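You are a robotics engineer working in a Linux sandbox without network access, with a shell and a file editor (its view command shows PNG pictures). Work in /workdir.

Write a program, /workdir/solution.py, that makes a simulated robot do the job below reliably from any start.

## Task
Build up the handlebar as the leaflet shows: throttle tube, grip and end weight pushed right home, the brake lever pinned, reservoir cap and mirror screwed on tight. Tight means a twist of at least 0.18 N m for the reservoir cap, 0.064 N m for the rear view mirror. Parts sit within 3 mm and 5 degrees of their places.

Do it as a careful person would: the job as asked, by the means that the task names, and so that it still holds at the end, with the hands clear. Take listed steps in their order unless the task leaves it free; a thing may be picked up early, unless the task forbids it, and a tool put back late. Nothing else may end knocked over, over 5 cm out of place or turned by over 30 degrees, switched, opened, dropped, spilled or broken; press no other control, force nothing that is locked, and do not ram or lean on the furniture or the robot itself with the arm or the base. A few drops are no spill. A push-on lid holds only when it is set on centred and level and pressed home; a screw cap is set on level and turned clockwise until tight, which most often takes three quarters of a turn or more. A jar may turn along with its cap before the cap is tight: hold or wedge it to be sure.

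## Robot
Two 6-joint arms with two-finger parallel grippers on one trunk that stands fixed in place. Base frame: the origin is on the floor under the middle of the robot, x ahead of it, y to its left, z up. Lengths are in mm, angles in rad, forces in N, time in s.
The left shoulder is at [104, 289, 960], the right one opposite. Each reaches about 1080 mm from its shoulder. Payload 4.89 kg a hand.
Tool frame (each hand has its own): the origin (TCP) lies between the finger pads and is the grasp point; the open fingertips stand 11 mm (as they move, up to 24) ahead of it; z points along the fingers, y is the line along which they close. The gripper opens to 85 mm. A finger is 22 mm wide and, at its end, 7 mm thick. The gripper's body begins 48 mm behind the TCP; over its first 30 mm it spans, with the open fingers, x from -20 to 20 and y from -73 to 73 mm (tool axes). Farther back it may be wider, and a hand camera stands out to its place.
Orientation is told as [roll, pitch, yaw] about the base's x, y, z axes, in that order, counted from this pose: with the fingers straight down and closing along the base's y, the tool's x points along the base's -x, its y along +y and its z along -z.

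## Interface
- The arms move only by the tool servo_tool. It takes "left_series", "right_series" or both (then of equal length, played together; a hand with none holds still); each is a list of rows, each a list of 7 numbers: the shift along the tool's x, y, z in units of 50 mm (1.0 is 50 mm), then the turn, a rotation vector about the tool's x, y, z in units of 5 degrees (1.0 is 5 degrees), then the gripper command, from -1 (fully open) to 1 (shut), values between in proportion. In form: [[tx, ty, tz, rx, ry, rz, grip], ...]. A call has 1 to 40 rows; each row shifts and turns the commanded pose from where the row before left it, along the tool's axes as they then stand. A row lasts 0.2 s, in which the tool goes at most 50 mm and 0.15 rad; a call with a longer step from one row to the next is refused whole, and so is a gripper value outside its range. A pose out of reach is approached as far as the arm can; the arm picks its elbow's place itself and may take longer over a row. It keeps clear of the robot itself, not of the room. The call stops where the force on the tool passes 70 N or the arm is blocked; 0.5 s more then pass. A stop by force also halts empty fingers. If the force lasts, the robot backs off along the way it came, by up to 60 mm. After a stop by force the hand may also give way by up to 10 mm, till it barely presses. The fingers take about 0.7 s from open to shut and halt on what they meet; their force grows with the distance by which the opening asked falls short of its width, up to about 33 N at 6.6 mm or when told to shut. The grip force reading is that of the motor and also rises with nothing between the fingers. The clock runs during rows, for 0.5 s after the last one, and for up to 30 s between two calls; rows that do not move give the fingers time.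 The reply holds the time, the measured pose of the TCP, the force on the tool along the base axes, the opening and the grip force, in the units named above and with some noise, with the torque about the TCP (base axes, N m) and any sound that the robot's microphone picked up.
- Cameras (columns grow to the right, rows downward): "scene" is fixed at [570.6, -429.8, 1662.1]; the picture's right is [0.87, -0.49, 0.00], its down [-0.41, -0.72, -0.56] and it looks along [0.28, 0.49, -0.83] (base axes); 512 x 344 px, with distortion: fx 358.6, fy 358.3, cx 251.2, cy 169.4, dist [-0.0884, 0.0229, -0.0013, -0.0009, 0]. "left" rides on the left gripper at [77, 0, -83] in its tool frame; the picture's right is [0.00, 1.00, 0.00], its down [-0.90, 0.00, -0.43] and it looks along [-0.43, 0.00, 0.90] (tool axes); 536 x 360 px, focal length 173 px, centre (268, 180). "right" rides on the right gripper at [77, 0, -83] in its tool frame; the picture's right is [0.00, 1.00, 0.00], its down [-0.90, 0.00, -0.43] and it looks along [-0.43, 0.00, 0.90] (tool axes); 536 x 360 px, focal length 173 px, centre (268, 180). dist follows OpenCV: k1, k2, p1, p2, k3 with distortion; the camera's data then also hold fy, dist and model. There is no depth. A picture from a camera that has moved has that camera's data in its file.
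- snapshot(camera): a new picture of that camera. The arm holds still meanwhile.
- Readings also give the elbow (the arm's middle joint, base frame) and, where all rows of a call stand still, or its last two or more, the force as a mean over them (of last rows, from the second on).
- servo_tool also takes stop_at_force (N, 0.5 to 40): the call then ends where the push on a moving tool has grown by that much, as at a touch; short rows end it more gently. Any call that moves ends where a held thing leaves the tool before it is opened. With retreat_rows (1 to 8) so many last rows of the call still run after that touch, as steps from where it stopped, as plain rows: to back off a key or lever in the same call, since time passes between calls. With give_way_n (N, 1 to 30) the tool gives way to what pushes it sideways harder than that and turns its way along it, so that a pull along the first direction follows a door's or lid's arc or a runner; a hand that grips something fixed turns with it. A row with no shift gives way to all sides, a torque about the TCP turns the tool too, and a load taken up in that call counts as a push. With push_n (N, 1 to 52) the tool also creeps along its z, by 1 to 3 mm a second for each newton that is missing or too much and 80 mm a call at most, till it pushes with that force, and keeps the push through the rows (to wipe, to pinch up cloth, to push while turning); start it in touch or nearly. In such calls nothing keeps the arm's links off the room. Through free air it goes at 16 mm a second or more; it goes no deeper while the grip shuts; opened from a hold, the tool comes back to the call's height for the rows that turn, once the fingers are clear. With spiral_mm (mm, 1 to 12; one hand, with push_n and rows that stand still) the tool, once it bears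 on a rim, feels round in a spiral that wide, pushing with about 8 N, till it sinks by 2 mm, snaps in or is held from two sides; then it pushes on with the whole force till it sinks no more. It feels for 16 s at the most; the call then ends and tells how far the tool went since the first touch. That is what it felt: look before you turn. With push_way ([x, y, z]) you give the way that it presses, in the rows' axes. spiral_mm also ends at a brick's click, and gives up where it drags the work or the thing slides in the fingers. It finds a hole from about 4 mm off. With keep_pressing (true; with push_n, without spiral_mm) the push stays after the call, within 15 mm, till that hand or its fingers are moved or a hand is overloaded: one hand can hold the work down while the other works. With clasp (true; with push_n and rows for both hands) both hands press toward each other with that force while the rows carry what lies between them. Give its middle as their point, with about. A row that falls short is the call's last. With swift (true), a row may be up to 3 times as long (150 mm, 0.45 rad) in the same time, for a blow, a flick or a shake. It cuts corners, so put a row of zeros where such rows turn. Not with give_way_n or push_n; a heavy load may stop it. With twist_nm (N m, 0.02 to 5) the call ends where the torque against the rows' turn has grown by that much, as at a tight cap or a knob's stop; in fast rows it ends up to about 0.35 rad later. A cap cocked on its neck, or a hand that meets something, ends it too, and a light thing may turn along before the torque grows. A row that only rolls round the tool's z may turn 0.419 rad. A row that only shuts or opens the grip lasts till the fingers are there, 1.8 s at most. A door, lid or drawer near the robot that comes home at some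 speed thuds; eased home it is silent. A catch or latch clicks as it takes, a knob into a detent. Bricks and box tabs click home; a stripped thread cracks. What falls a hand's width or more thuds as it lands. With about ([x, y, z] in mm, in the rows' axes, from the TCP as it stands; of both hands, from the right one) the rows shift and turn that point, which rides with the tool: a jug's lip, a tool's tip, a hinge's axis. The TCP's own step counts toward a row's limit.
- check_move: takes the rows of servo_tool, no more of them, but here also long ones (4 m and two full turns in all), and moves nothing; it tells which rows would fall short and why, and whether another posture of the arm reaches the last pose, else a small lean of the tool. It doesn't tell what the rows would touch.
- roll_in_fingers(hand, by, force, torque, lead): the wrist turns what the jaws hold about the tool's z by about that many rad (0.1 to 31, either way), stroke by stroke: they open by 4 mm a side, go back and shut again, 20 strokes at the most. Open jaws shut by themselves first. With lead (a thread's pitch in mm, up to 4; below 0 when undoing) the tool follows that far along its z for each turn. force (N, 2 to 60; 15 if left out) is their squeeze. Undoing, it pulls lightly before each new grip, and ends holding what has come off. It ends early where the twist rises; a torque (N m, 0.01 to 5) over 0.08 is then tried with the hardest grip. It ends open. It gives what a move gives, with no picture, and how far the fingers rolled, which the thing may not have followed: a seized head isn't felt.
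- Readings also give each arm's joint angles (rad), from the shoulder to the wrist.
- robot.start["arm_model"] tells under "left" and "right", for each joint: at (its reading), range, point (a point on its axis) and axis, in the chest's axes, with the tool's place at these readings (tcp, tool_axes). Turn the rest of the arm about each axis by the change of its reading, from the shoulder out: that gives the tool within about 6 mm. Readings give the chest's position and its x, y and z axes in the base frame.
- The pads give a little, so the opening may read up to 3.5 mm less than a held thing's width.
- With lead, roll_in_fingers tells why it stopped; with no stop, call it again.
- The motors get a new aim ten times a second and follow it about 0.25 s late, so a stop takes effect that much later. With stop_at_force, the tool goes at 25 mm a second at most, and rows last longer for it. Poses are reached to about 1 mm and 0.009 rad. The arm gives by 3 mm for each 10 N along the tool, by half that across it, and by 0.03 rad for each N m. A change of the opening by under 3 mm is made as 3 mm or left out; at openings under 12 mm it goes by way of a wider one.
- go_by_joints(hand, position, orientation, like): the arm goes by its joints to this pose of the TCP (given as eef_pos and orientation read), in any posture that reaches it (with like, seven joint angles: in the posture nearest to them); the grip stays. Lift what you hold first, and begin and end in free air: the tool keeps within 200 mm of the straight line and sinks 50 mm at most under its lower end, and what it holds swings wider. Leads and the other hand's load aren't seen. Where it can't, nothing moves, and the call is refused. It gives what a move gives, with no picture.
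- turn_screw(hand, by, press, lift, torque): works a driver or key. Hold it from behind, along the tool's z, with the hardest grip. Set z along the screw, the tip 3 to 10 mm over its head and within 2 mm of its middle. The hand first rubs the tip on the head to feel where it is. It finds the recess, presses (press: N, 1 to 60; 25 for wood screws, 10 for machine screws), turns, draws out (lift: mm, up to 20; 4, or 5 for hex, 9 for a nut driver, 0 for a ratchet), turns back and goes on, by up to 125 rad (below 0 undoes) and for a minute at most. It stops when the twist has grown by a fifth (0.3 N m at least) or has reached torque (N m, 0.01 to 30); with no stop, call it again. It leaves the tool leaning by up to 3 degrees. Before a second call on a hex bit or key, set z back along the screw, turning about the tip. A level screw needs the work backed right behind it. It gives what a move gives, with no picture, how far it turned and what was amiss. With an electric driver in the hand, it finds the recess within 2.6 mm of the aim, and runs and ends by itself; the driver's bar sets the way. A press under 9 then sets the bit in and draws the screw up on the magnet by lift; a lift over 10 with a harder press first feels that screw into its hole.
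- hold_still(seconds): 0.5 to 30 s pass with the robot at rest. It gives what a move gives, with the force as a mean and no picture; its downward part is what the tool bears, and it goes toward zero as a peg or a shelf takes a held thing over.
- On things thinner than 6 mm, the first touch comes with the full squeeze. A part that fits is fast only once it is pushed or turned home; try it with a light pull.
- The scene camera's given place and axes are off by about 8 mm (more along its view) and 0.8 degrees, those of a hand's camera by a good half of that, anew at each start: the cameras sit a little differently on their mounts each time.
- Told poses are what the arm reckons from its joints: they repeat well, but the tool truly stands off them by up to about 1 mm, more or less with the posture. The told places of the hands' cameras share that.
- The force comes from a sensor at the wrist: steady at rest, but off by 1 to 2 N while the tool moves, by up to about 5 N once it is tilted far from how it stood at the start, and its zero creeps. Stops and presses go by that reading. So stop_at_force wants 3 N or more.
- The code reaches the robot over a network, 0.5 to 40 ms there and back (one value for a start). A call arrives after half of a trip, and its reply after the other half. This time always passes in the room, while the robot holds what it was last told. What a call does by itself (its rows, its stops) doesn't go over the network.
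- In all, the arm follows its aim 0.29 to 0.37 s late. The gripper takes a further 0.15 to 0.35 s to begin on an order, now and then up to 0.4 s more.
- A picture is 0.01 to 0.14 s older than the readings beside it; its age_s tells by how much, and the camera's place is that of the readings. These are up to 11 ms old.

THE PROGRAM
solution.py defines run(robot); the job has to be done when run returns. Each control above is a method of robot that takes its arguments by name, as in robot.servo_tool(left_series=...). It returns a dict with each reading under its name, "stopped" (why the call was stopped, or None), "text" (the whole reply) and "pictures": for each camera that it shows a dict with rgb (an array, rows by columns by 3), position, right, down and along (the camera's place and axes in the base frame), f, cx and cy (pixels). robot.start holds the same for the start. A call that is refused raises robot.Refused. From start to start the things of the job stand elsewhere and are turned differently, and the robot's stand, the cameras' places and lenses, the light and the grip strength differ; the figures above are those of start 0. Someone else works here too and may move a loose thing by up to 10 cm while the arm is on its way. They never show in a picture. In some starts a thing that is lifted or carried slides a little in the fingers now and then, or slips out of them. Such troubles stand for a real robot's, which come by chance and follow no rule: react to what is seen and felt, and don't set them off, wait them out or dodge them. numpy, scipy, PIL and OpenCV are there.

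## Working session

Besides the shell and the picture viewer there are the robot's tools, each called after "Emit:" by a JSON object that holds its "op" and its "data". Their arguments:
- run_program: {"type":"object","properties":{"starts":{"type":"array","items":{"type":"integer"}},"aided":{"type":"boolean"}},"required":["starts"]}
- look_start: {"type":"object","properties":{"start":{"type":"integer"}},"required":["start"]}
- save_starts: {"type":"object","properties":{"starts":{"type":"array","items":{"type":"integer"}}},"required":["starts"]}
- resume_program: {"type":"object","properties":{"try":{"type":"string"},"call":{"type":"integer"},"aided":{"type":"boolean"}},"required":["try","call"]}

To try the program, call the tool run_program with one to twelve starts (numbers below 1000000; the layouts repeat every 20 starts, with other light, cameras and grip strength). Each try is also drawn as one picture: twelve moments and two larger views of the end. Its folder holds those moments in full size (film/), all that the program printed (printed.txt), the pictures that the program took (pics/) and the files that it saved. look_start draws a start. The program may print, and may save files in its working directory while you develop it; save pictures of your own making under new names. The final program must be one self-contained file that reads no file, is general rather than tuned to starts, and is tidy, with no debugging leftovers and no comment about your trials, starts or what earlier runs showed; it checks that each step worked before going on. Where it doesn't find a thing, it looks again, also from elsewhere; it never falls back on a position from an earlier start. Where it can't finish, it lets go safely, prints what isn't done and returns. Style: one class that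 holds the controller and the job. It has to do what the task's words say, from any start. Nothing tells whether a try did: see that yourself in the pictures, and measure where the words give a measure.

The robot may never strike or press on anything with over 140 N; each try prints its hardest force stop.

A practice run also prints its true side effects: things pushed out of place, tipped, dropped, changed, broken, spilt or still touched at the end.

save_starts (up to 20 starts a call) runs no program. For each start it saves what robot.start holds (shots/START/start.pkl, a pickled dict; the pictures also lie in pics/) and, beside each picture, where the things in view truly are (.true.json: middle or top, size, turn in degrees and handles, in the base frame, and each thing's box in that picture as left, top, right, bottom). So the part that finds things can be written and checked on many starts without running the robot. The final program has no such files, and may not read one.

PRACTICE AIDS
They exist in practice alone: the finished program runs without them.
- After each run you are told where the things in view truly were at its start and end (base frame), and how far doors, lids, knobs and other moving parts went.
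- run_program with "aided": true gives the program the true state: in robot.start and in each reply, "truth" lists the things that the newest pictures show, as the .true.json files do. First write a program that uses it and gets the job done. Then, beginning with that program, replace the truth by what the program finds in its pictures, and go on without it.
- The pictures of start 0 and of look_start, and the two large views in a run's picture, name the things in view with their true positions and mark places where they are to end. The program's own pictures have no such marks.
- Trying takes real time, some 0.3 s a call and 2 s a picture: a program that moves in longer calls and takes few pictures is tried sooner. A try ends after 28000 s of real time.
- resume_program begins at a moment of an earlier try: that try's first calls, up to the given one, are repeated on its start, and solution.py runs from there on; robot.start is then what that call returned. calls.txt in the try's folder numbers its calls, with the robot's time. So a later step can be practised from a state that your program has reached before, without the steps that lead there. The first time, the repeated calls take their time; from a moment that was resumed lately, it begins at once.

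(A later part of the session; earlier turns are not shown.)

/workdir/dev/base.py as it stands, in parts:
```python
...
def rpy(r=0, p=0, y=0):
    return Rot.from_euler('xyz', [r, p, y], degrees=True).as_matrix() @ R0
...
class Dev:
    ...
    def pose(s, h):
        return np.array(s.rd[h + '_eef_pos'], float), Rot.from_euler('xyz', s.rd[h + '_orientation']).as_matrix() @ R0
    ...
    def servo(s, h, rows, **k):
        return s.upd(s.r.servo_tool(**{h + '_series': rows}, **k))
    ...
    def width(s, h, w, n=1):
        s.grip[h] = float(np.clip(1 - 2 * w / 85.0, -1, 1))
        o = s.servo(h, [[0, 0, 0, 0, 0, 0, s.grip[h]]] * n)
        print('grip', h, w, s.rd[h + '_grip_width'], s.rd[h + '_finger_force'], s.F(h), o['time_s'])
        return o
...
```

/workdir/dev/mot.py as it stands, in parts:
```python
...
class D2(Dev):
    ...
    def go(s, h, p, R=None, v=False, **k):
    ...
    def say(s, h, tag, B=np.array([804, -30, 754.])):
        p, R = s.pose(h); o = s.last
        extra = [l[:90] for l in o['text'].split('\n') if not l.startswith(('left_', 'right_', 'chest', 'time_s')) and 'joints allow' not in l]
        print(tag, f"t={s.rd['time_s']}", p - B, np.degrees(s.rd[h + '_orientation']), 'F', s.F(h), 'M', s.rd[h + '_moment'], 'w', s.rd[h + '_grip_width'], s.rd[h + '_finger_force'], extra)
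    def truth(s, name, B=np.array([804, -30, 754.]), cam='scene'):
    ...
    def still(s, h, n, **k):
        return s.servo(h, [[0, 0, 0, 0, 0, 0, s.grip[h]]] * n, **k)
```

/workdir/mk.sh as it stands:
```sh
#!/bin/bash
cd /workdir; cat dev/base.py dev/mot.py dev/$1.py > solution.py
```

```bash
cd /workdir; cat runs/026_start9/printed.txt | cut -c1-170
```

```text
grip left 40 40.0 0.0 [ 0.2  0.2 -0.1] 421.2
   TRUE rear view mirror [ -4.  72. 186.] 30.0 0 [105. 266.]
grip left 0 16.1 38.6 [ 1.  -1.2  0.2] 427.4
regrip t=427.4 [ -0.5  73.4 243. ] [-0.11  0.11 29.85] F [ 1.  -1.2  0.2] M [-0.01, -0.03, 0.01] w 16.1 38.6 []
turn t=429.8 [ -0.4  73.8 242.8] [ -0.23   0.11 -30.08] F [0.  0.3 0.1] M [0.01, -0.01, 0.02] w 16.1 39.1 []
   TRUE rear view mirror [ -4.  77. 185.] -30.0 0 [105. 266.]
turn t=433.0 [  0.2  73.9 242.3] [ -0.23   0.11 -90.07] F [-0.3  0.2 -0.1] M [-0.03, 0.0, -0.01] w 16.1 39.0 []
   TRUE rear view mirror [  0.  79. 185.] -90.0 0 [105. 266.]
turn t=435.4 [  0.4  73.8 242. ] [  -0.11    0.   -150.29] F [ 3.6 -1.  -2.1] M [0.21, -0.05, 0.03] w 16.1 38.8 []
   TRUE rear view mirror [  4.  77. 185.] -150.0 0 [105. 266.]
grip left 40 40.0 0.0 [-0.2  0.3  0.3] 438.1
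   TRUE rear view mirror [  5.  77. 185.] -150.0 0 [105. 266.]
grip left 0 16.1 39.1 [ 2.1 -2.5 -0.1] 444.3
regrip t=444.3 [ -0.2  74.  241.7] [-0.17  0.11 30.02] F [ 2.1 -2.5 -0.1] M [-0.05, -0.04, 0.01] w 16.1 39.1 []
turn t=446.6 [ -0.1  73.9 241.5] [ -0.29   0.11 -30.02] F [ 0.6 -2.8 -0.1] M [0.05, 0.0, 0.03] w 16.1 38.9 []
   TRUE rear view mirror [  4.  72. 185.] 150.0 0 [104. 265.]
turn t=448.9 [ -0.2  73.8 241.3] [ -0.23   0.   -90.13] F [ 0.2 -2.5  0.2] M [0.01, -0.02, 0.03] w 16.1 38.5 []
   TRUE rear view mirror [  0.  69. 185.] 90.0 0 [104. 265.]
turn t=451.3 [ -0.1  73.8 241.2] [  -0.11    0.   -149.89] F [ 0.8 -2.8  0. ] M [0.02, -0.04, 0.02] w 16.1 39.1 []
   TRUE rear view mirror [ -4.  72. 184.] 30.0 0 [104. 265.]
grip left 40 40.0 0.1 [-0.1  0.2 -0.2] 452.6
   TRUE rear view mirror [ -4.  72. 184.] 30.0 0 [104. 265.]
grip left 0 16.1 38.9 [-0.5  1.   0.4] 458.7
regrip t=458.7 [ -0.2  73.5 241.5] [ 0.23  0.   29.91] F [-0.5  1.   0.4] M [0.02, 0.0, 0.01] w 16.1 38.9 []
turn t=461.0 [ -0.3  73.8 241.2] [  0.11   0.   -30.19] F [0.6 0.2 0.3] M [0.01, 0.05, 0.03] w 16.1 38.4 []
   TRUE rear view mirror [ -4.  77. 184.] -30.0 0 [104. 265.]
turn t=463.4 [  0.   73.9 240.9] [  0.11   0.11 -90.18] F [-0.5  3.5  0.3] M [-0.03, -0.03, 0.02] w 16.1 39.0 []
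   TRUE rear view mirror [  0.  79. 184.] -90.0 0 [103. 265.]
turn t=465.7 [  0.3  73.7 240.7] [   0.      0.   -150.17] F [-0.8  3.   0.1] M [0.0, -0.06, 0.03] w 16.1 38.4 []
   TRUE rear view mirror [  5.  77. 184.] -150.0 0 [103. 264.]
grip left 40 40.0 0.0 [0.1 0.3 0.1] 467.1
   TRUE rear view mirror [  5.  77. 184.] -150.0 0 [103. 264.]
grip left 0 16.1 38.7 [ 1.  -1.3  0.3] 473.2
regrip t=473.2 [ -0.5  73.8 240.6] [-0.11  0.11 29.91] F [ 1.  -1.3  0.3] M [-0.05, -0.03, -0.01] w 16.1 38.7 []
turn t=475.6 [ -0.4  74.1 240.4] [ -0.11   0.23 -30.02] F [0.  0.5 0.6] M [-0.04, -0.03, 0.03] w 16.1 38.4 []
   TRUE rear view mirror [  4.  72. 184.] 150.0 0 [103. 264.]
turn t=477.9 [  0.   74.1 240.3] [ -0.11   0.11 -90.01] F [ 0.8 -0.5  0.2] M [0.27, -0.03, 0.02] w 16.1 39.4 []
   TRUE rear view mirror [  0.  69. 183.] 90.0 0 [103. 264.]
turn t=480.2 [  0.3  73.9 240. ] [  -0.06    0.11 -150.11] F [ 0.4 -0.3  0.4] M [0.0, -0.02, 0.03] w 16.1 39.4 []
   TRUE rear view mirror [ -4.  72. 183.] 30.0 0 [103. 264.]
grip left 40 40.0 0.0 [0.3 0.1 0.4] 481.6
   TRUE rear view mirror [ -4.  72. 183.] 30.0 0 [103. 264.]
grip left 0 16.1 38.6 [-0.1  0.2  0.6] 487.7
regrip t=487.7 [  0.4  73.8 240.2] [ 0.23  0.   30.02] F [-0.1  0.2  0.6] M [-0.02, -0.02, 0.02] w 16.1 38.6 []
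turn t=490.0 [  0.4  73.4 240. ] [  0.11   0.11 -29.79] F [-0.2  0.   0.5] M [-0.02, -0.01, 0.03] w 16.1 38.9 []
   TRUE rear view mirror [ -4.  77. 183.] -30.0 0 [102. 263.]
turn t=492.4 [  0.1  73.3 239.7] [  0.11   0.   -90.3 ] F [-3.3 -2.   0.4] M [-0.03, -0.02, 0.06] w 16.1 39.1 []
   TRUE rear view mirror [  0.  79. 183.] -90.0 0 [102. 263.]
turn t=494.0 [  0.3  74.7 239.6] [   0.     -0.11 -113.79] F [0.4 2.6 0. ] M [-0.09, 0.01, 0.01] w 16.1 38.7 ['stopped in row 6 (left hand): the torque grew by the amount
   TRUE rear view mirror [  2.  79. 183.] -113.0 0 [102. 263.]
more t=494.8 [  0.3  74.7 239.6] [   0.     -0.11 -114.02] F [0.  1.2 0.2] M [-0.02, 0.0, 0.1] w 16.1 38.9 ['stopped in row 2 (left hand): the torque grew by the amount a
   TRUE rear view mirror [  2.  79. 183.] -113.0 0 [102. 263.]
more t=495.7 [  0.3  74.7 239.6] [   0.     -0.11 -113.9 ] F [0.2 0.4 0.4] M [-0.01, 0.02, 0.09] w 16.1 38.9 ['stopped in row 2 (left hand): the torque grew by the amount
   TRUE rear view mirror [  2.  79. 183.] -113.0 0 [102. 263.]
more t=496.7 [  0.3  74.7 239.6] [   0.     -0.11 -113.9 ] F [-0.1  0.2  0.3] M [0.0, -0.04, 0.04] w 16.1 38.8 ['stopped in row 2 (left hand): the torque grew by the amou
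   TRUE rear view mirror [  2.  79. 183.] -113.0 0 [102. 263.]
grip left 40 40.5 0.1 [0.  0.1 0.5] 498.1
   TRUE rear view mirror [  2.  79. 183.] -113.0 0 [102. 263.]
   TRUE handlebar [15. 26. 58.] -90.0 0 [  0. 116.]
   TRUE handlebar board [0. 0. 7.] -90.0 0 [-14.  29.]
   TRUE handlebar leaflet [338.  48. 119.] -79.0 0 [-14. 251.]
```

View /workdir/runs/026_start9/film.png

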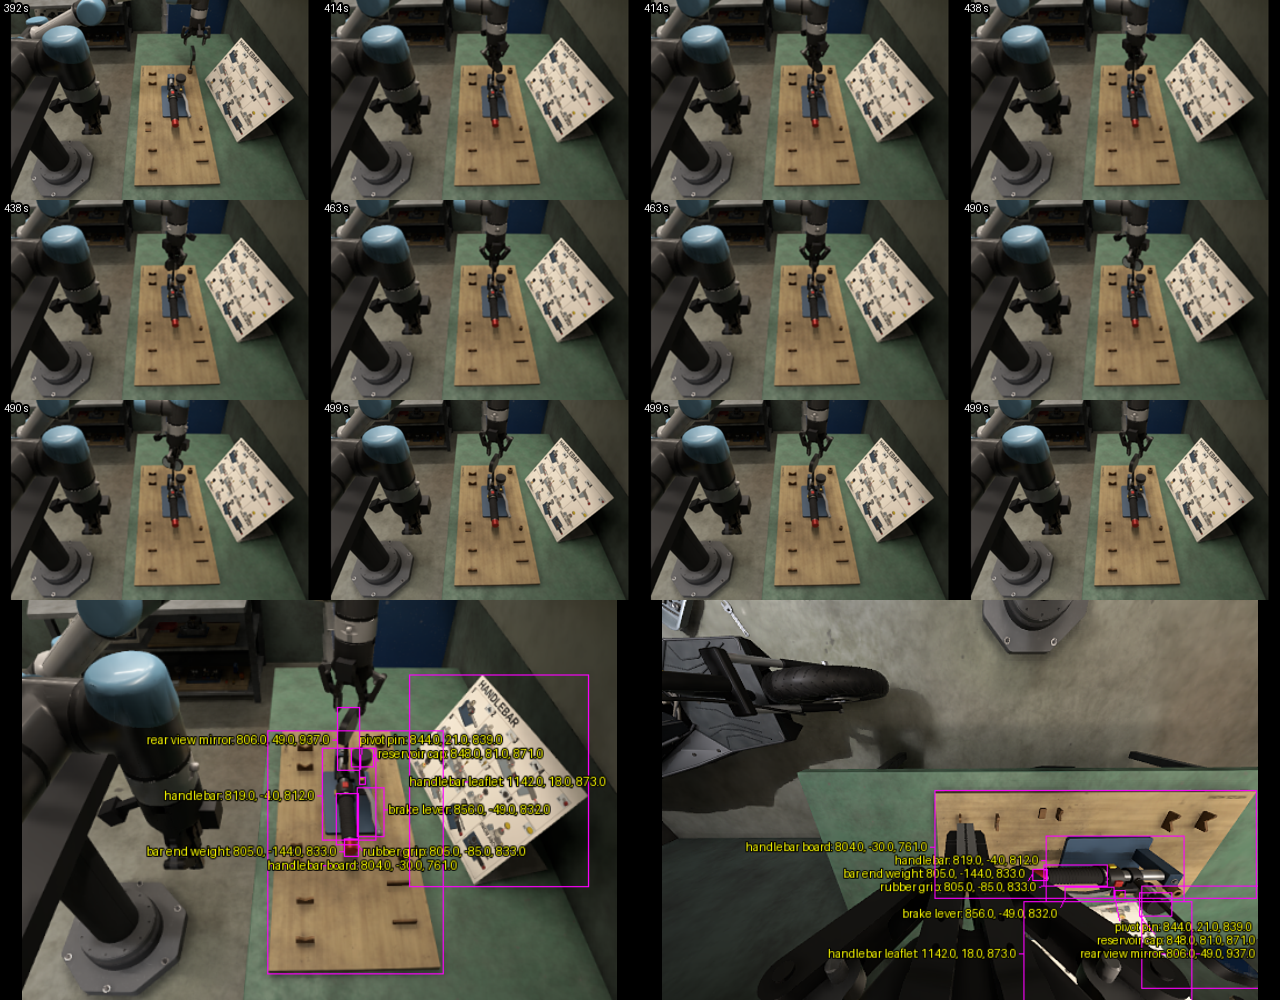

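```bash
cd /workdir; grep -n "" runs/025_start9/calls.txt | sed -n 1,22p; cat > dev/e24.py <<'EOF'
def run(robot):
    d = D2(robot); B = np.array([804, -30, 754.]); h = 'left'; R = rpy(0, 0, 150)
    d.go(h, B + [0.4, 74, 260], R); d.truth('mirror', cam='left')
    d.go(h, B + [0.4, 74, 220], R, step=1, stop_at_force=3); d.say(h, 'down'); d.truth('mirror', cam='left')
    d.still(h, 5, push_n=5); d.say(h, 'push'); d.truth('mirror', cam='left')
    tot = 0; a0 = 150
    def turn(deg, per):
        n = int(round(deg / per)); y0 = np.degrees(d.rd[h + '_orientation'][2])
        o = d.servo(h, [[0, 0, 0, 0, 0, per / 5, 1]] * n, twist_nm=0.12); y1 = np.degrees(d.rd[h + '_orientation'][2])
        return (y0 - y1 + 5) % 360 - 5, o['stopped']
    a, st = turn(300, 15); tot += a; d.say(h, f'turn {tot:.1f}')
    for k in range(8):
        p, R = d.pose(h); d.width(h, 40)
        d.go(h, p + [0, 0, 55], R); d.servo(h, [[0, 0, 0, 0, 0, -4.5, d.grip[h]]] * 8); R = d.pose(h)[1]; d.go(h, [B[0], B[1] + 74, p[2]], R); d.width(h, 0)
        if tot < 800: a, st = turn(180, 15); tot += a; d.say(h, f'turn {tot:.1f}')
        else:
            for j in range(6):
                a, st = turn(30, 2); tot += a; d.say(h, f'turn {tot:.1f}')
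                if st: break
        d.truth('mirror', cam='left')
        if st: break
    for i in range(3):
        o = d.servo(h, [[0, 0, 0, 0, 0, .1, 1]] * 2); d.say(h, 'more'); d.truth('mirror', cam='left')
    p, R = d.pose(h); d.width(h, 40); d.go(h, p + [0, 0, 55], R); d.truth('mirror')
EOF
./mk.sh e24
```

```text
1:1 1.8 s servo_tool
2:2 4.9 s servo_tool
3:3 6.2 s servo_tool
4:4 7.5 s servo_tool
5:5 7.5 s snapshot
6:6 8.4 s servo_tool
7:7 9.9 s servo_tool
8:8 10.0 s snapshot
9:9 11.3 s servo_tool
10:10 12.4 s servo_tool
11:11 13.7 s servo_tool
12:12 14.6 s servo_tool
13:13 14.7 s snapshot
14:14 14.7 s snapshot
15:15 17.4 s servo_tool
16:16 19.5 s servo_tool
17:17 21.6 s servo_tool
18:18 23.8 s servo_tool
19:19 25.9 s servo_tool
20:20 28.0 s servo_tool
21:21 28.0 s snapshot
22:22 28.0 s snapshot
```

```bash
cd /workdir; sed -n 319,340p runs/025_start9/calls.txt
```

```text
319 393.3 s servo_tool
320 394.9 s servo_tool
321 395.8 s servo_tool
322 395.8 s snapshot
323 397.3 s servo_tool
324 397.4 s snapshot
325 399.1 s servo_tool
326 399.1 s snapshot
327 399.1 s snapshot
328 400.3 s servo_tool
329 402.2 s servo_tool
330 402.2 s snapshot
331 402.2 s snapshot
332 403.2 s servo_tool
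333 403.2 s snapshot
334 403.2 s snapshot
335 403.3 s snapshot
336 406.5 s servo_tool
337 406.5 s snapshot
338 406.5 s snapshot
339 408.1 s servo_tool
340 408.1 s snapshot
```

Emit:
{"op": "resume_program", "data": {"try": "025_start9", "call": 332, "aided": true}}

```text
start 9: the program ran to its end; ended at 553 s after 80 calls; force stops 0; side effects: none; picture: runs/027_start9/film.png
truly, at the start (base frame, mm): throttle tube middle [709.0, -288.0, 782.0], turned -39.0 degrees; rubber grip middle [709.0, 200.0, 786.0], turned -119.0 degrees; bar end weight middle [689.0, -126.0, 776.0], turned -93.0 degrees; brake lever middle [911.0, -265.0, 770.0], turned -90.0 degrees; pivot pin middle [974.0, -115.0, 756.0], turned -118.0 degrees; rubber diaphragm middle [777.0, 249.0, 760.0], turned -164.0 degrees; diaphragm plate middle [813.0, 320.0, 759.0], turned 178.0 degrees; reservoir cap middle [869.0, 195.0, 763.0], turned -90.0 degrees; rear view mirror middle [929.0, 265.0, 835.0], turned -90.0 degrees
truly, at the end (base frame, mm): throttle tube middle [805.0, -82.0, 833.0], turned 155.0 degrees; rubber grip middle [805.0, -85.0, 833.0], turned 132.0 degrees; bar end weight middle [805.0, -144.0, 833.0], turned 90.0 degrees; brake lever middle [856.0, -49.0, 832.0], turned -90.0 degrees; pivot pin middle [845.0, 21.0, 839.0], turned -122.0 degrees; reservoir cap middle [848.0, 81.0, 871.0], turned -102.0 degrees; rear view mirror middle [800.0, 42.0, 937.0], turned 30.0 degrees; handlebar middle [820.0, -3.0, 812.0], turned -90.0 degrees; handlebar board middle [804.0, -30.0, 761.0], turned -90.0 degrees; handlebar leaflet middle [1142.0, 18.0, 873.0], turned -79.0 degrees
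16.1 38.7 []
turn 1079.3 t=492.1 [  0.3  74.1 245.2] [  0.17   0.   -29.51] F [ 0.5 -3.2  0.4] M [0.04, 0.03, 0.04] w 16.1 38.6 []
turn 1109.2 t=495.9 [  0.   74.  245.2] [  0.11   0.   -59.42] F [ 0.4 -2.9  0.1] M [0.01, 0.0, 0.01] w 16.1 39.2 []
turn 1139.2 t=499.6 [ -0.1  74.  245.1] [  0.11   0.   -89.38] F [ 0.  -2.6  0.3] M [-0.26, 0.0, 0.02] w 16.1 38.9 []
turn 1169.4 t=503.3 [ -0.2  74.1 245. ] [   0.11    0.   -119.63] F [ 0.1 -2.6  0.3] M [-0.27, -0.01, 0.04] w 16.1 38.9 []
turn 1199.3 t=507.0 [ -0.2  74.2 244.9] [   0.      0.11 -149.48] F [-0.3 -2.5  0.4] M [-0.29, -0.04, 0.03] w 16.1 38.5 []
   TRUE rear view mirror [  5.  77. 183.] -149.0 0 [103. 264.]
grip left 40 40.0 0.0 [0.  0.2 0.2] 508.3
grip left 0 16.1 38.9 [0.  0.6 0.6] 514.4
turn 1229.4 t=518.1 [  0.5  74.1 244.7] [-0.11  0.17  0.46] F [0.  0.5 0.5] M [-0.07, -0.01, 0.04] w 16.1 38.4 []
turn 1259.4 t=521.8 [  0.5  74.  244.6] [ -0.11   0.23 -29.51] F [-0.2  0.2  0.8] M [0.0, -0.03, 0.03] w 16.1 38.8 []
turn 1289.3 t=525.5 [  0.4  74.  244.5] [ -0.11   0.17 -59.47] F [-0.3  0.2  0.3] M [-0.01, -0.07, 0.04] w 16.1 38.4 []
turn 1319.3 t=529.2 [ -0.1  74.1 244.5] [ -0.11   0.17 -89.44] F [ 0.6 -0.6  0.3] M [0.24, -0.04, 0.03] w 16.1 38.6 []
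turn 1349.1 t=533.0 [ -0.2  74.1 244.4] [  -0.11    0.06 -119.29] F [ 0.6 -0.5  0.8] M [0.22, -0.04, 0.04] w 16.1 38.7 []
turn 1379.3 t=538.3 [ -0.2  74.1 244.3] [  -0.11    0.11 -149.48] F [0.1 0.2 0.2] M [-0.03, -0.01, 0.15] w 16.1 38.4 []
   TRUE rear view mirror [ -4.  72. 183.] 31.0 0 [102. 263.]
grip left 40 40.0 0.0 [0.1 0.2 0.2] 539.8
grip left 0 16.1 39.0 [0.2 0.2 0.4] 545.7
turn 1380.7 t=546.7 [  0.5  74.5 243.7] [ 0.11  0.17 29.11] F [0.  0.5 0.4] M [-0.03, -0.02, -0.02] w 16.1 38.7 ['stopped in row 3 (left hand): the torque grew by the amount asked; the commanded pose is n']
   TRUE rear view mirror [ -4.  72. 183.] 30.0 0 [102. 263.]
more t=547.9 [  0.6  74.5 243.7] [ 0.11  0.17 29.22] F [-0.2 -0.1  0.6] M [-0.01, 0.0, 0.54] w 16.1 38.5 []
   TRUE rear view mirror [ -4.  72. 183.] 30.0 0 [102. 263.]
more t=549.0 [  0.6  74.5 243.7] [ 0.11  0.17 28.93] F [-0.2  0.1  0.6] M [-0.03, -0.01, 0.81] w 16.1 39.3 []
   TRUE rear view mirror [ -4.  72. 183.] 30.0 0 [102. 263.]
more t=550.2 [  0.6  74.6 243.7] [ 0.    0.23 28.3 ] F [ 0.  -0.1  0.6] M [-0.02, 0.0, 1.16] w 16.3 38.6 []
   TRUE rear view mirror [ -4.  72. 183.] 30.0 0 [102. 263.]
grip left 40 40.5 0.0 [-0.1  0.1  0.4] 551.7
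   TRUE rear view mirror [ -4.  72. 183.] 30.0 0 [102. 263.]
```

```bash
cd /workdir; cat runs/027_start9/printed.txt | cut -c1-150 | head -40
```

```text
   TRUE rear view mirror [ -3.  77. 202.] -30.0 0 [121. 283.]
down t=408.7 [  0.4  74.9 250.6] [  0.29   0.   149.66] F [-0.8 -0.2 -0.2] M [0.02, 0.11, 0.0] w 16.1 38.9 ['stopped in row 12 (left hand): the force 
   TRUE rear view mirror [ -3.  77. 193.] -30.0 0 [112. 273.]
push t=410.4 [  0.8  75.1 247.2] [  0.4   -0.11 149.71] F [-1.6  0.  -0.5] M [-0.01, 0.25, 0.0] w 16.1 38.6 []
   TRUE rear view mirror [ -3.  77. 189.] -30.0 1 [109. 270.]
turn 299.7 t=415.2 [  0.4  73.8 247. ] [   0.     -0.23 -150.  ] F [-2.2 -1.2 -1.1] M [-0.18, 0.33, 0.01] w 16.1 38.9 []
grip left 40 40.0 0.1 [-0.2  0.  -0.2] 416.5
grip left 0 16.1 38.8 [ 1.4 -1.6  0.7] 422.5
turn 479.3 t=425.6 [  0.2  73.9 246.3] [  -0.11    0.11 -150.  ] F [ 2.4 -0.5  0.4] M [0.25, -0.33, 0.04] w 16.1 39.2 []
   TRUE rear view mirror [  5.  77. 186.] -150.0 0 [105. 266.]
grip left 40 40.0 0.1 [-0.2  0.   0.4] 427.0
grip left 0 16.1 38.8 [0.2 0.3 0.5] 433.1
turn 659.5 t=436.3 [ -0.2  73.5 246.3] [   0.      0.11 -150.17] F [-4.  -1.6  0.3] M [0.02, -0.07, 0.05] w 16.1 39.0 []
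   TRUE rear view mirror [ -4.  72. 185.] 30.0 0 [105. 266.]
grip left 40 40.0 0.0 [0.1 0.2 0.3] 438.0
grip left 0 16.1 38.2 [ 1.9 -1.3  0. ] 444.1
turn 839.4 t=447.2 [ -0.1  73.6 245.7] [  -0.11    0.   -149.43] F [-1.1  0.9  0. ] M [-0.24, 0.03, 0.03] w 16.1 39.0 []
   TRUE rear view mirror [  5.  77. 185.] -149.0 0 [104. 265.]
grip left 40 40.0 0.1 [-0.2  0.1  0.2] 448.6
grip left 0 16.1 38.6 [ 1.6 -1.8  0.4] 454.6
turn 869.5 t=458.3 [  0.8  73.7 246. ] [0.11 0.23 0.4 ] F [ 0.9 -3.   0.2] M [-0.01, 0.0, 0.04] w 16.1 38.5 []
turn 899.3 t=462.1 [  0.7  73.7 245.7] [  0.11   0.17 -29.39] F [ 0.5 -2.7  0.3] M [-0.02, -0.02, 0.05] w 16.1 38.7 []
turn 929.2 t=465.8 [  0.5  73.5 245.6] [  0.     0.11 -59.3 ] F [ 0.2 -2.5  0.4] M [-0.01, -0.04, 0.03] w 16.1 38.8 []
turn 959.4 t=469.5 [  0.1  73.2 245.6] [  0.     0.11 -89.5 ] F [ 0.1 -2.7  0.1] M [0.03, 0.0, 0.05] w 16.1 39.1 []
turn 989.4 t=473.2 [ -0.2  73.4 245.5] [   0.      0.11 -119.52] F [-3.1 -2.4  0.2] M [-0.01, -0.05, 0.03] w 16.1 38.8 []
turn 1019.5 t=476.9 [ -0.3  73.6 245.4] [   0.      0.11 -149.6 ] F [-3.9 -1.4  0.1] M [-0.29, -0.06, 0.03] w 16.1 38.9 []
   TRUE rear view mirror [ -4.  72. 184.] 31.0 0 [103. 264.]
grip left 40 40.0 0.1 [0.3 0.3 0.1] 478.7
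grip left 0 16.1 38.6 [ 0.8 -0.4  0.4] 484.7
turn 1049.4 t=488.4 [  0.4  74.1 245.3] [0.4 0.  0.4] F [ 0.3 -3.   0.6] M [0.0, 0.05, 0.03] w 16.1 38.7 []
turn 1079.3 t=492.1 [  0.3  74.1 245.2] [  0.17   0.   -29.51] F [ 0.5 -3.2  0.4] M [0.04, 0.03, 0.04] w 16.1 38.6 []
turn 1109.2 t=495.9 [  0.   74.  245.2] [  0.11   0.   -59.42] F [ 0.4 -2.9  0.1] M [0.01, 0.0, 0.01] w 16.1 39.2 []
turn 1139.2 t=499.6 [ -0.1  74.  245.1] [  0.11   0.   -89.38] F [ 0.  -2.6  0.3] M [-0.26, 0.0, 0.02] w 16.1 38.9 []
turn 1169.4 t=503.3 [ -0.2  74.1 245. ] [   0.11    0.   -119.63] F [ 0.1 -2.6  0.3] M [-0.27, -0.01, 0.04] w 16.1 38.9 []
turn 1199.3 t=507.0 [ -0.2  74.2 244.9] [   0.      0.11 -149.48] F [-0.3 -2.5  0.4] M [-0.29, -0.04, 0.03] w 16.1 38.5 []
   TRUE rear view mirror [  5.  77. 183.] -149.0 0 [103. 264.]
grip left 40 40.0 0.0 [0.  0.2 0.2] 508.3
grip left 0 16.1 38.9 [0.  0.6 0.6] 514.4
turn 1229.4 t=518.1 [  0.5  74.1 244.7] [-0.11  0.17  0.46] F [0.  0.5 0.5] M [-0.07, -0.01, 0.04] w 16.1 38.4 []
turn 1259.4 t=521.8 [  0.5  74.  244.6] [ -0.11   0.23 -29.51] F [-0.2  0.2  0.8] M [0.0, -0.03, 0.03] w 16.1 38.8 []
```

```bash
cd /workdir; for i in 008 009 010 011; do echo "== $i"; sed -n '/^def run/,$p' runs/${i}_start9/solution.py | cut -c1-260; cut -c1-150 runs/${i}_start9/printed.txt | head -40; done
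```

```text
== 008
def run(robot):
    d = D2(robot); B = np.array([804, -30, 754.]); h = 'right'; R = rpy(0, 0, -90)
    pick = np.array([-95, 228, 32]); zoff = 8
    d.go(h, B + pick + [0, 0, 150], R); d.width(h, 55)
    d.go(h, B + pick + [0, 0, zoff + 20], R); d.go(h, B + pick + [0, 0, zoff], R)
    for w in [42, 38, 35, 32]: d.width(h, w); d.snap(h, f'gw{w}')
    d.go(h, B + pick + [0, 0, 150], R); d.say(h, 'lifted'); d.go(h, B + [-95, -200, 160], R)
    L = 'left'; d.go(L, B + [0, 156, 220], R); d.width(L, 50); d.go(L, B + [0, 156, 120], R); d.go(L, B + [0, 156, 97], R, stop_at_force=5); d.width(L, 0); d.say(L, 'hold'); d.snap(L, 'hold')
    d.go(h, B + [0, -200, 80 + zoff], R); d.go(h, B + [0, -186, 80 + zoff], R); d.say(h, 'pre'); d.snap(h, 'g2'); d.truth('grip')
    for y in [-178, -172, -165, -150, -130, -110, -90, -70, -55]:
        d.go(h, B + [0, y, 80 + zoff], R, step=3, stop_at_force=12); d.say(h, 'slide'); d.truth('grip')
        if d.last['stopped']: break
    d.snap(h, 'g3'); d.say(L, 'hold')
grip right 55 54.7 0.1 [ 0.1 -0.2  0. ] 34.0
grip right 42 42.1 0.1 [-0.1  0.   0.2] 37.6
grip right 38 38.0 0.0 [0.1 0.1 0.2] 39.2
grip right 35 34.7 0.1 [0.  0.2 0.1] 40.9
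grip right 32 32.0 0.7 [0.4 0.5 0.8] 42.5
lifted t=44.2 [-94.7 228.1 181.8] [  0.    0.  -89.9] F [ 0.1  0.4 -0.6] M [-0.05, 0.02, 0.0] w 32.4 0.7 []
grip left 50 50.4 0.0 [-0.3  0.2  0.2] 51.7
grip left 0 34.0 38.7 [1.2 0.2 0.3] 56.8
hold t=56.8 [ -0.2 156.1  97.1] [  0.17   0.   -90.13] F [1.2 0.2 0.3] M [-0.3, -0.08, 0.03] w 34.0 38.7 []
pre t=59.1 [  -0.7 -186.1   87.9] [ -0.11  -0.11 -89.9 ] F [ 0.6 -0.1 -0.2] M [0.02, 0.07, 0.0] w 32.0 0.1 []
   TRUE rubber grip [-90. -22.  19.] 179.0 92 [-10.  48.]
slide t=60.5 [   0.6 -177.7   87.8] [  0.29   0.23 -89.9 ] F [ 0.  -0.1  0.8] M [0.01, -0.02, 0.01] w 32.0 0.1 []
   TRUE rubber grip [-90. -22.  19.] 179.0 92 [-10.  48.]
slide t=61.6 [  -0.3 -171.8   87.7] [  0.29   0.23 -89.9 ] F [-0.1  0.   0.3] M [0.0, -0.03, 0.0] w 32.0 0.0 []
   TRUE rubber grip [-90. -22.  19.] 179.0 92 [-10.  48.]
slide t=63.0 [  -0.4 -164.8   88.6] [ -0.29  -0.34 -89.9 ] F [0. 0. 0.] M [0.0, -0.01, 0.01] w 32.0 0.0 []
   TRUE rubber grip [-90. -22.  19.] 179.0 92 [-10.  48.]
slide t=64.7 [   0.5 -150.1   88.3] [ -0.17   0.23 -89.9 ] F [ 0.   0.  -0.3] M [-0.01, -0.01, 0.01] w 32.0 0.1 []
   TRUE rubber grip [-90. -22.  19.] 179.0 92 [-10.  48.]
slide t=66.9 [  -0.6 -130.    88. ] [  0.17   0.23 -90.41] F [0.4 0.  0.3] M [0.0, 0.03, 0.0] w 32.0 0.1 []
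   TRUE rubber grip [-90. -22.  19.] 179.0 92 [-10.  48.]
slide t=69.0 [   1.1 -109.5   88.2] [  0.29  -0.34 -89.9 ] F [-0.2  0.  -0.3] M [0.01, -0.06, 0.0] w 32.0 0.0 []
   TRUE rubber grip [-90. -22.  19.] 179.0 92 [-10.  48.]
slide t=71.2 [ -1.4 -89.6  87.2] [ -0.17   0.23 -89.9 ] F [ 0.2 -0.3 -0.4] M [0.04, 0.02, 0.0] w 32.0 0.1 []
   TRUE rubber grip [-90. -22.  19.] 179.0 92 [-10.  48.]
slide t=73.3 [  0.8 -70.4  88.3] [ -0.29  -0.34 -89.9 ] F [ 0.4  0.1 -0.1] M [-0.02, 0.04, 0.0] w 32.0 0.1 []
   TRUE rubber grip [-90. -22.  19.] 179.0 92 [-10.  48.]
slide t=75.3 [  0.4 -54.7  88.4] [  0.29   0.23 -89.9 ] F [0.5 0.3 0.3] M [-0.05, 0.05, 0.0] w 32.0 0.1 []
   TRUE rubber grip [-90. -22.  19.] 179.0 92 [-10.  48.]
Traceback (most recent call last):
  File "solution.py", line 127, in run
    d.snap(h, 'g3'); d.say(L, 'hold')
                     ~~~~~^^^^^^^^^^^
  File "solution.py", line 108, in say
    print(tag, f"t={o['time_s']}", p - B, np.degrees(s.rd[h + '_orientation']), 'F', s.F(h), 'M', s.rd[h + '_moment'], 'w', s.rd[h + '_grip_width'], s
                    ~^^^^^^^^^^
== 009
def run(robot):
    d = D2(robot); B = np.array([804, -30, 754.]); h = 'right'; R = rpy(0, 0, -90)
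    pick = np.array([-95, 230, 32]); zoff = 8
    d.go(h, B + pick + [0, 0, 150], R); d.width(h, 55)
    d.go(h, B + pick + [0, 0, zoff + 20], R); d.go(h, B + pick + [0, 0, zoff], R)
    for w in [40, 31, 28, 25, 22, 19, 16, 13, 45, 29]: d.width(h, w)
    d.go(h, B + pick + [0, 0, 120], R, step=15); d.say(h, 'lifted'); d.truth('grip'); d.go(h, B + [-95, -200, 150], R, step=20); d.say(h, 'carried');  d.truth('grip')
    L = 'left'; d.go(L, B + [0, 156, 220], R); d.width(L, 50); d.go(L, B + [0, 156, 120], R); d.go(L, B + [0, 156, 97], R, stop_at_force=5); d.width(L, 0); d.say(L, 'hold')
    d.go(h, B + [0, -200, 80 + zoff], R, step=15); d.go(h, B + [0, -184, 80 + zoff], R, step=8); d.say(h, 'pre'); d.snap(h, 'g2'); d.truth('grip')
    for y in [-178, -174, -170, -165, -150, -130, -110, -90, -70, -55]:
        d.go(h, B + [0, y, 80 + zoff], R, step=3, stop_at_force=12); d.say(h, 'slide'); d.truth('grip')
        if d.last['stopped']: break
    d.snap(h, 'g3'); d.say(L, 'hold')
grip right 55 54.7 0.1 [0.1 0.1 0.2] 34.1
grip right 40 40.0 0.0 [ 0.4 -0.1  0.5] 37.6
grip right 31 31.3 0.0 [0.6 0.1 0.6] 38.9
grip right 28 28.3 0.3 [0.7 0.3 1.1] 40.5
grip right 25 23.9 2.8 [0.7 0.1 1.6] 41.8
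grip right 22 22.1 3.7 [0.  0.  2.8] 43.1
grip right 19 20.5 6.7 [ 0.1 -0.1  2.5] 45.3
grip right 16 18.9 10.5 [0.9 0.4 2.1] 47.3
grip right 13 17.2 20.4 [1.2 0.5 2.9] 49.3
grip right 45 45.3 0.0 [ 0.2  0.  -0.1] 50.6
grip right 29 28.1 0.9 [-0.3  0.3  0.7] 52.0
lifted t=54.3 [-95.5 230.9 151.6] [  0.06  -0.23 -89.61] F [ 0.  -0.1 -0.6] M [0.02, 0.0, -0.01] w 28.1 0.8 []
   TRUE rubber grip [-96. 231. 142.] -4.0 90 [117. 167.]
carried t=59.4 [ -95.7 -200.5  150.2] [  0.23   0.   -90.01] F [ 0.1  0.4 -0.7] M [-0.05, 0.03, 0.0] w 28.1 1.3 []
   TRUE rubber grip [ -96. -200.  140.] -2.0 90 [116. 165.]
grip left 50 50.4 0.1 [-0.1  0.1  0.4] 64.1
grip left 0 34.0 38.5 [ 0.6 -0.1  0.4] 69.2
hold t=69.2 [ -0.2 156.7  97.3] [  0.23   0.   -90.01] F [ 0.6 -0.1  0.4] M [0.02, -0.25, -0.02] w 34.0 38.5 []
pre t=72.9 [  -1.  -184.    87.9] [  0.11  -0.11 -90.01] F [ 0.  -0.1 -0.2] M [0.01, 0.0, 0.0] w 28.1 0.6 []
   TRUE rubber grip [  -1. -184.   78.] -3.0 90 [ 54. 103.]
slide t=74.2 [   0.3 -178.3   87.4] [ -0.4    0.4  -90.01] F [-0.3 -0.4 -0.2] M [0.07, -0.05, 0.0] w 28.1 1.3 []
   TRUE rubber grip [   0. -178.   78.] 2.0 90 [ 54. 102.]
slide t=75.4 [   0.4 -173.9   88.2] [  0.11  -0.11 -90.01] F [-0.3 -1.8 -0.7] M [0.03, -0.03, 0.02] w 28.1 1.0 []
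   TRUE rubber grip [   0. -175.   77.] 13.0 92 [ 51. 104.]
slide t=76.5 [  -0.4 -169.5   88.2] [  0.11  -0.11 -90.01] F [ 0.1 -2.6 -0.6] M [-0.01, -0.05, -0.02] w 29.7 5.8 []
   TRUE rubber grip [  -1. -174.   73.] 29.0 96 [ 42. 104.]
slide t=78.9 [  -0.1 -164.4   88. ] [  0.     0.17 -90.07] F [ 0.2 -0.3 -0.1] M [0.04, -0.01, 0.0] w 29.2 0.3 []
   TRUE rubber grip [   0. -173.   66.] 44.0 101 [ 30. 103.]
slide t=80.4 [   0.4 -160.8   87.3] [  0.     0.   -90.13] F [-0.2 -0.5  0.5] M [0.07, -0.05, 0.0] w 34.0 24.7 ["stopped in row 5 (right hand): the fo
   TRUE rubber grip [   0. -171.   64.] 52.0 105 [ 24. 104.]
slide t=82.2 [   0.7 -155.8   88.5] [  0.    -0.52 -90.07] F [ 0.  -1.1  0.2] M [-0.13, -0.02, -0.02] w 34.0 23.2 ["stopped in row 6 (right hand): the
   TRUE rubber grip [   1. -165.   65.] 51.0 104 [ 25. 105.]
slide t=83.5 [   0.6 -155.7   88.5] [  0.    -0.4  -90.18] F [ 0.3 -2.1  0.4] M [-0.2, -0.03, -0.03] w 34.0 23.9 ["stopped in row 4 (right hand): the 
   TRUE rubber grip [   1. -165.   65.] 51.0 104 [ 25. 105.]
slide t=84.8 [   0.2 -155.6   88.2] [  0.    -0.29 -90.41] F [ 0.9 -2.2  0. ] M [-0.14, 0.03, -0.11] w 34.0 23.3 ["stopped in row 4 (right hand): the 
   TRUE rubber grip [   0. -165.   65.] 51.0 105 [ 25. 105.]
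slide t=86.2 [   0.6 -155.7   88.3] [  0.    -0.29 -90.07] F [ 0.4 -1.9  0.2] M [-0.15, 0.03, -0.03] w 34.0 23.3 ["stopped in row 4 (right hand): the 
   TRUE rubber grip [   0. -165.   65.] 51.0 105 [ 25. 105.]
slide t=87.5 [   0.  -155.6   88.2] [  0.    -0.17 -90.3 ] F [ 1.3 -1.2  0.1] M [-0.18, 0.06, -0.13] w 34.0 23.4 ["stopped in row 4 (right hand): the 
   TRUE rubber grip [   0. -165.   65.] 51.0 105 [ 25. 105.]
== 010
def run(robot):
    d = D2(robot); B = np.array([804, -30, 754.]); h = 'right'; R = rpy(0, 0, -90); L = 'left'
    d.grip[h] = 1 - 2 * 29 / 85
    z = 89.7
    d.go(h, B + [0, -190, z], R); d.go(h, B + [0, -184, z], R); d.say(h, 'pre'); d.truth('grip')
    for y in [-180, -177, -175, -173, -171, -169, -165, -160, -150, -130, -110, -90, -70, -55]:
        d.go(h, B + [0, y, z], R, step=2, stop_at_force=25); d.say(h, 'slide'); d.truth('grip')
        if d.last['stopped']: break
    d.snap(h, 'g3'); d.say(L, 'hold')
pre t=74.7 [   0.2 -183.4   89.8] [  0.11  -0.11 -90.01] F [ 0.1  0.4 -0.4] M [-0.06, 0.01, 0.0] w 28.1 0.9 []
   TRUE rubber grip [   0. -183.   80.] -3.0 90 [ 55. 105.]
slide t=75.9 [   0.3 -180.1   89.5] [  0.11  -0.11 -90.01] F [ 0.  -0.1 -0.7] M [0.02, -0.02, 0.01] w 28.1 0.8 []
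   TRUE rubber grip [   0. -180.   80.] -3.0 90 [ 55. 105.]
slide t=77.0 [  -0.6 -177.5   89.7] [  0.11  -0.11 -90.01] F [ 0.1 -0.5 -0.3] M [0.08, 0.0, 0.0] w 28.1 1.0 []
   TRUE rubber grip [  -1. -177.   80.] -3.0 90 [ 55. 105.]
slide t=78.2 [   0.4 -175.1   90.1] [ -0.29   0.29 -90.01] F [ 0.1 -0.7 -0.4] M [0.08, -0.01, 0.0] w 28.1 1.1 []
   TRUE rubber grip [   0. -175.   80.] 0.0 90 [ 56. 105.]
slide t=79.3 [  -0.1 -172.7   89.4] [  0.29   0.23 -90.01] F [-0.3 -1.  -0.4] M [-0.01, -0.02, 0.01] w 28.1 0.8 []
   TRUE rubber grip [   0. -175.   76.] 13.0 92 [ 48. 104.]
slide t=80.2 [   0.1 -171.1   89.7] [ -0.23  -0.4  -90.01] F [ 0.4 -1.4 -0.6] M [-0.01, 0.04, -0.02] w 28.1 0.9 []
   TRUE rubber grip [   0. -175.   74.] 22.0 94 [ 44. 104.]
slide t=81.4 [   0.3 -169.7   89.6] [ -0.17   0.11 -90.01] F [-0.3 -2.4 -0.4] M [-0.04, -0.02, 0.01] w 28.8 3.3 []
   TRUE rubber grip [   0. -174.   73.] 30.0 96 [ 41. 105.]
slide t=82.7 [  -0.1 -167.5   89.3] [  0.23  -0.29 -90.13] F [ 0.1 -9.1  0.5] M [-0.14, -0.04, 0.03] w 30.4 10.2 []
   TRUE rubber grip [   0. -173.   72.] 30.0 96 [ 40. 105.]
slide t=84.0 [  -1.1 -156.1   90.4] [  0.23   0.11 -89.78] F [-0.5  0.2 -0.2] M [-0.02, -0.07, 0.02] w 28.8 0.1 ['stopped in row 4 (right hand): the h
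   TRUE rubber grip [  -3. -167.   41.] 52.0 115 [-10.  91.]
slide t=85.5 [   0.4 -150.5   89.3] [  0.23   0.29 -89.78] F [-0.1  0.4  0.1] M [-0.06, -0.02, 0.0] w 28.8 0.1 []
   TRUE rubber grip [  -2. -167.   40.] 55.0 115 [-9. 90.]
slide t=88.5 [  -0.3 -133.8   90.7] [ -0.57  -0.97 -90.3 ] F [ -3.2 -11.8   4.9] M [-0.17, 0.11, 0.06] w 30.4 4.0 []
   TRUE rubber grip [  -2. -167.   40.] 50.0 115 [-10.  90.]
slide t=90.7 [   0.4 -130.9   90. ] [ -0.52  -1.66 -90.07] F [-1.  -3.6  1.2] M [0.04, -0.05, 0.01] w 30.8 6.4 ["stopped in row 8 (right hand): the fo
   TRUE rubber grip [   0. -165.   40.] 49.0 114 [-10.  89.]
slide t=92.8 [   1.1 -129.8   89.5] [ -0.8   -1.89 -90.3 ] F [ 0.5 -1.2 -0.6] M [-0.03, -0.05, 0.01] w 30.4 5.1 ["stopped in row 8 (right hand): the f
   TRUE rubber grip [   0. -164.   39.] 48.0 114 [-10.  89.]
slide t=94.9 [   1.  -129.7   89.3] [ -0.4   -1.43 -90.18] F [-1.  -4.3  0.1] M [-0.08, -0.11, 0.05] w 29.9 3.7 ["stopped in row 8 (right hand): the f
   TRUE rubber grip [   1. -164.   39.] 47.0 113 [-10.  89.]
slide t=97.0 [   0.8 -128.7   89.2] [ -0.29  -1.09 -90.41] F [ 0.3 -0.8 -0.1] M [0.08, 0.03, 0.01] w 29.9 3.5 ["stopped in row 7 (right hand): the for
   TRUE rubber grip [   1. -163.   39.] 47.0 113 [-10.  88.]
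hold t=97.0 [ -0.1 161.1  97. ] [  0.23   0.4  -89.9 ] F [0.  1.8 0.3] M [0.07, -0.2, 0.02] w 34.0 38.9 ['taken']
== 011
def run(robot):
    d = D2(robot); B = np.array([804, -30, 754.]); h = 'right'; R = rpy(0, 0, -90); L = 'left'
    pick = np.array([-95, 233, 32]); zoff = 6
    d.go(h, B + pick + [0, 0, 150], R); d.width(h, 55)
    d.go(h, B + pick + [0, 0, zoff + 20], R); d.go(h, B + pick + [0, 0, zoff], R); d.width(h, 24)
    d.go(h, B + pick + [0, 0, 120], R, step=15); d.say(h, 'lifted'); d.truth('grip'); d.go(h, B + [-95, -200, 150], R, step=25); d.say(h, 'carried');  d.truth('grip')
    d.go(L, B + [0, 156, 220], R); d.width(L, 50); d.go(L, B + [0, 156, 120], R); d.go(L, B + [0, 156, 97], R, stop_at_force=5); d.width(L, 0); d.say(L, 'hold')
    Rr = Rot.from_euler('y', -70, degrees=True).as_matrix() @ R; off = -zoff * Rr[:, 2]
    d.go(h, B + [0, -200, 110] + off, Rr, step=15); d.go(h, B + [0, -190, 80] + off, Rr, step=8); d.say(h, 'pre'); d.truth('grip'); d.snap(h, 'g1')
    for w in [30, 34]:
        d.width(h, w, 3); d.truth('grip'); d.snap(h, f'gw{w}')
    for y in [-180, -176, -173, -170, -167, -164, -160]:
        d.go(h, B + [0, y, 80] + off, Rr, step=2); d.say(h, 'slide'); d.truth('grip')
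    d.snap(h, 'g2')
    d.width(h, 0); d.truth('grip')
    for y in [-150, -130, -110, -90, -70, -60, -55, -50, -47]:
        d.go(h, B + [0, y, 80] + off, Rr, step=5, stop_at_force=35); d.say(h, 'push'); d.truth('grip')
        if d.last['stopped']: break
    d.snap(h, 'g3'); d.say(L, 'hold')
grip right 55 54.7 0.1 [ 0.1  0.  -0.1] 34.2
grip right 24 24.8 1.9 [0.1 0.4 2. ] 38.0
lifted t=40.3 [-94.6 233.6 151.2] [ -0.11  -0.23 -90.18] F [ 0.   0.2 -0.7] M [-0.03, 0.0, -0.01] w 24.8 3.0 []
   TRUE rubber grip [-95. 231. 143.] -158.0 90 [120. 166.]
carried t=44.7 [ -94.1 -201.4  149.1] [  0.     0.   -89.67] F [ 0.3  0.7 -0.4] M [-0.1, 0.06, 0.0] w 24.8 1.8 []
   TRUE rubber grip [ -94. -204.  141.] -175.0 90 [118. 163.]
grip left 50 50.4 0.1 [-0.2  0.5  0.4] 49.5
grip left 0 34.0 38.7 [-1.9  0.   0.6] 54.4
hold t=54.4 [ -0.2 156.2  97.8] [ -0.23  -0.11 -89.9 ] F [-1.9  0.   0.6] M [0.07, -0.49, -0.04] w 34.0 38.7 []
pre t=58.7 [  -5.9 -189.9   81.3] [ 70.3   0.  -89.9] F [-0.9  0.9 -0.6] M [-0.08, -0.06, -0.2] w 24.8 2.7 []
   TRUE rubber grip [   3. -192.   78.] 0.0 90 [ 49. 107.]
grip right 30 29.9 0.0 [-1.   1.  -0.3] 61.4
   TRUE rubber grip [  50. -194.   19.] -175.0 92 [-12.  50.]
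grip right 34 34.0 0.1 [-1.2  1.2  0.1] 63.0
   TRUE rubber grip [  33. -194.   19.] -178.0 92 [-10.  48.]
slide t=65.0 [  -5.6 -180.3   81.7] [ 69.79   0.   -89.9 ] F [-1.1  0.5 -0.1] M [-0.07, -0.08, -0.17] w 34.0 0.1 []
   TRUE rubber grip [  33. -194.   19.] -178.0 92 [-10.  48.]
slide t=66.3 [  -5.4 -175.3   81.9] [ 70.3   0.  -89.9] F [-0.9  1.1  0. ] M [-0.09, -0.05, -0.23] w 34.0 0.0 []
   TRUE rubber grip [  33. -194.   19.] -178.0 92 [-10.  48.]
slide t=67.5 [  -5.6 -173.4   82.4] [ 69.79   0.   -89.9 ] F [-1.   0.8 -0.3] M [-0.08, -0.09, -0.2] w 34.0 0.1 []
   TRUE rubber grip [  33. -194.   19.] -178.0 92 [-10.  48.]
slide t=68.7 [  -5.6 -170.1   82.5] [ 69.79   0.   -89.9 ] F [-1.   0.4 -0.2] M [-0.05, -0.08, -0.16] w 34.0 0.0 []
   TRUE rubber grip [  33. -194.   19.] -178.0 92 [-10.  48.]
slide t=69.8 [  -5.5 -166.9   81.6] [ 70.3    0.   -90.41] F [-1.2  0.7 -0.5] M [-0.07, -0.12, -0.18] w 34.0 0.1 []
   TRUE rubber grip [  33. -194.   19.] -178.0 92 [-10.  48.]
slide t=71.0 [  -5.5 -163.6   81.8] [ 69.79   0.   -89.78] F [-1.2  0.9 -0.8] M [-0.08, -0.17, -0.21] w 34.0 0.2 []
   TRUE rubber grip [  33. -194.   19.] -178.0 92 [-10.  48.]
slide t=72.1 [  -6.4 -159.8   82.1] [ 70.19   0.   -90.13] F [-0.7  0.6 -0.4] M [-0.06, -0.09, -0.14] w 34.0 0.1 []
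   TRUE rubber grip [  33. -194.   19.] -178.0 92 [-10.  48.]
grip right 0 0.0 31.7 [-1.2  0.4 -0.3] 73.7
   TRUE rubber grip [  33. -194.   19.] -178.0 92 [-10.  48.]
push t=75.0 [  -4.9 -150.2   82. ] [ 70.07   0.   -90.07] F [-0.9  0.9 -0.3] M [-0.09, -0.09, -0.21] w 0.0 31.6 []
   TRUE rubber grip [  33. -194.   19.] -178.0 92 [-10.  48.]
push t=76.8 [  -5.8 -130.9   82.6] [ 70.07   0.   -90.18] F [-0.9  0.8 -0.1] M [-0.07, -0.07, -0.19] w 0.0 31.4 []
   TRUE rubber grip [  33. -194.   19.] -178.0 92 [-10.  48.]
push t=78.6 [  -4.8 -124.8   82.1] [ 70.3   -0.11 -90.53] F [-0.9 -0.2  0. ] M [-0.08, -0.14, -0.21] w 0.0 28.9 ["stopped in row 5 (right hand): the f
   TRUE rubber grip [  33. -194.   19.] -178.0 92 [-10.  48.]
push t=80.3 [  -5.7 -118.7   82. ] [ 69.73  -0.17 -90.13] F [-1.   0.7 -0.1] M [-0.06, -0.07, -0.18] w 0.0 32.1 ["stopped in row 6 (right hand): the f
   TRUE rubber grip [  33. -194.   19.] -178.0 92 [-10.  48.]
push t=82.0 [  -6.4 -116.8   82.3] [ 69.79   0.17 -89.9 ] F [-1.4  1.3 -0.2] M [-0.09, -0.08, -0.25] w 0.0 31.2 ["stopped in row 5 (right hand): the f
```

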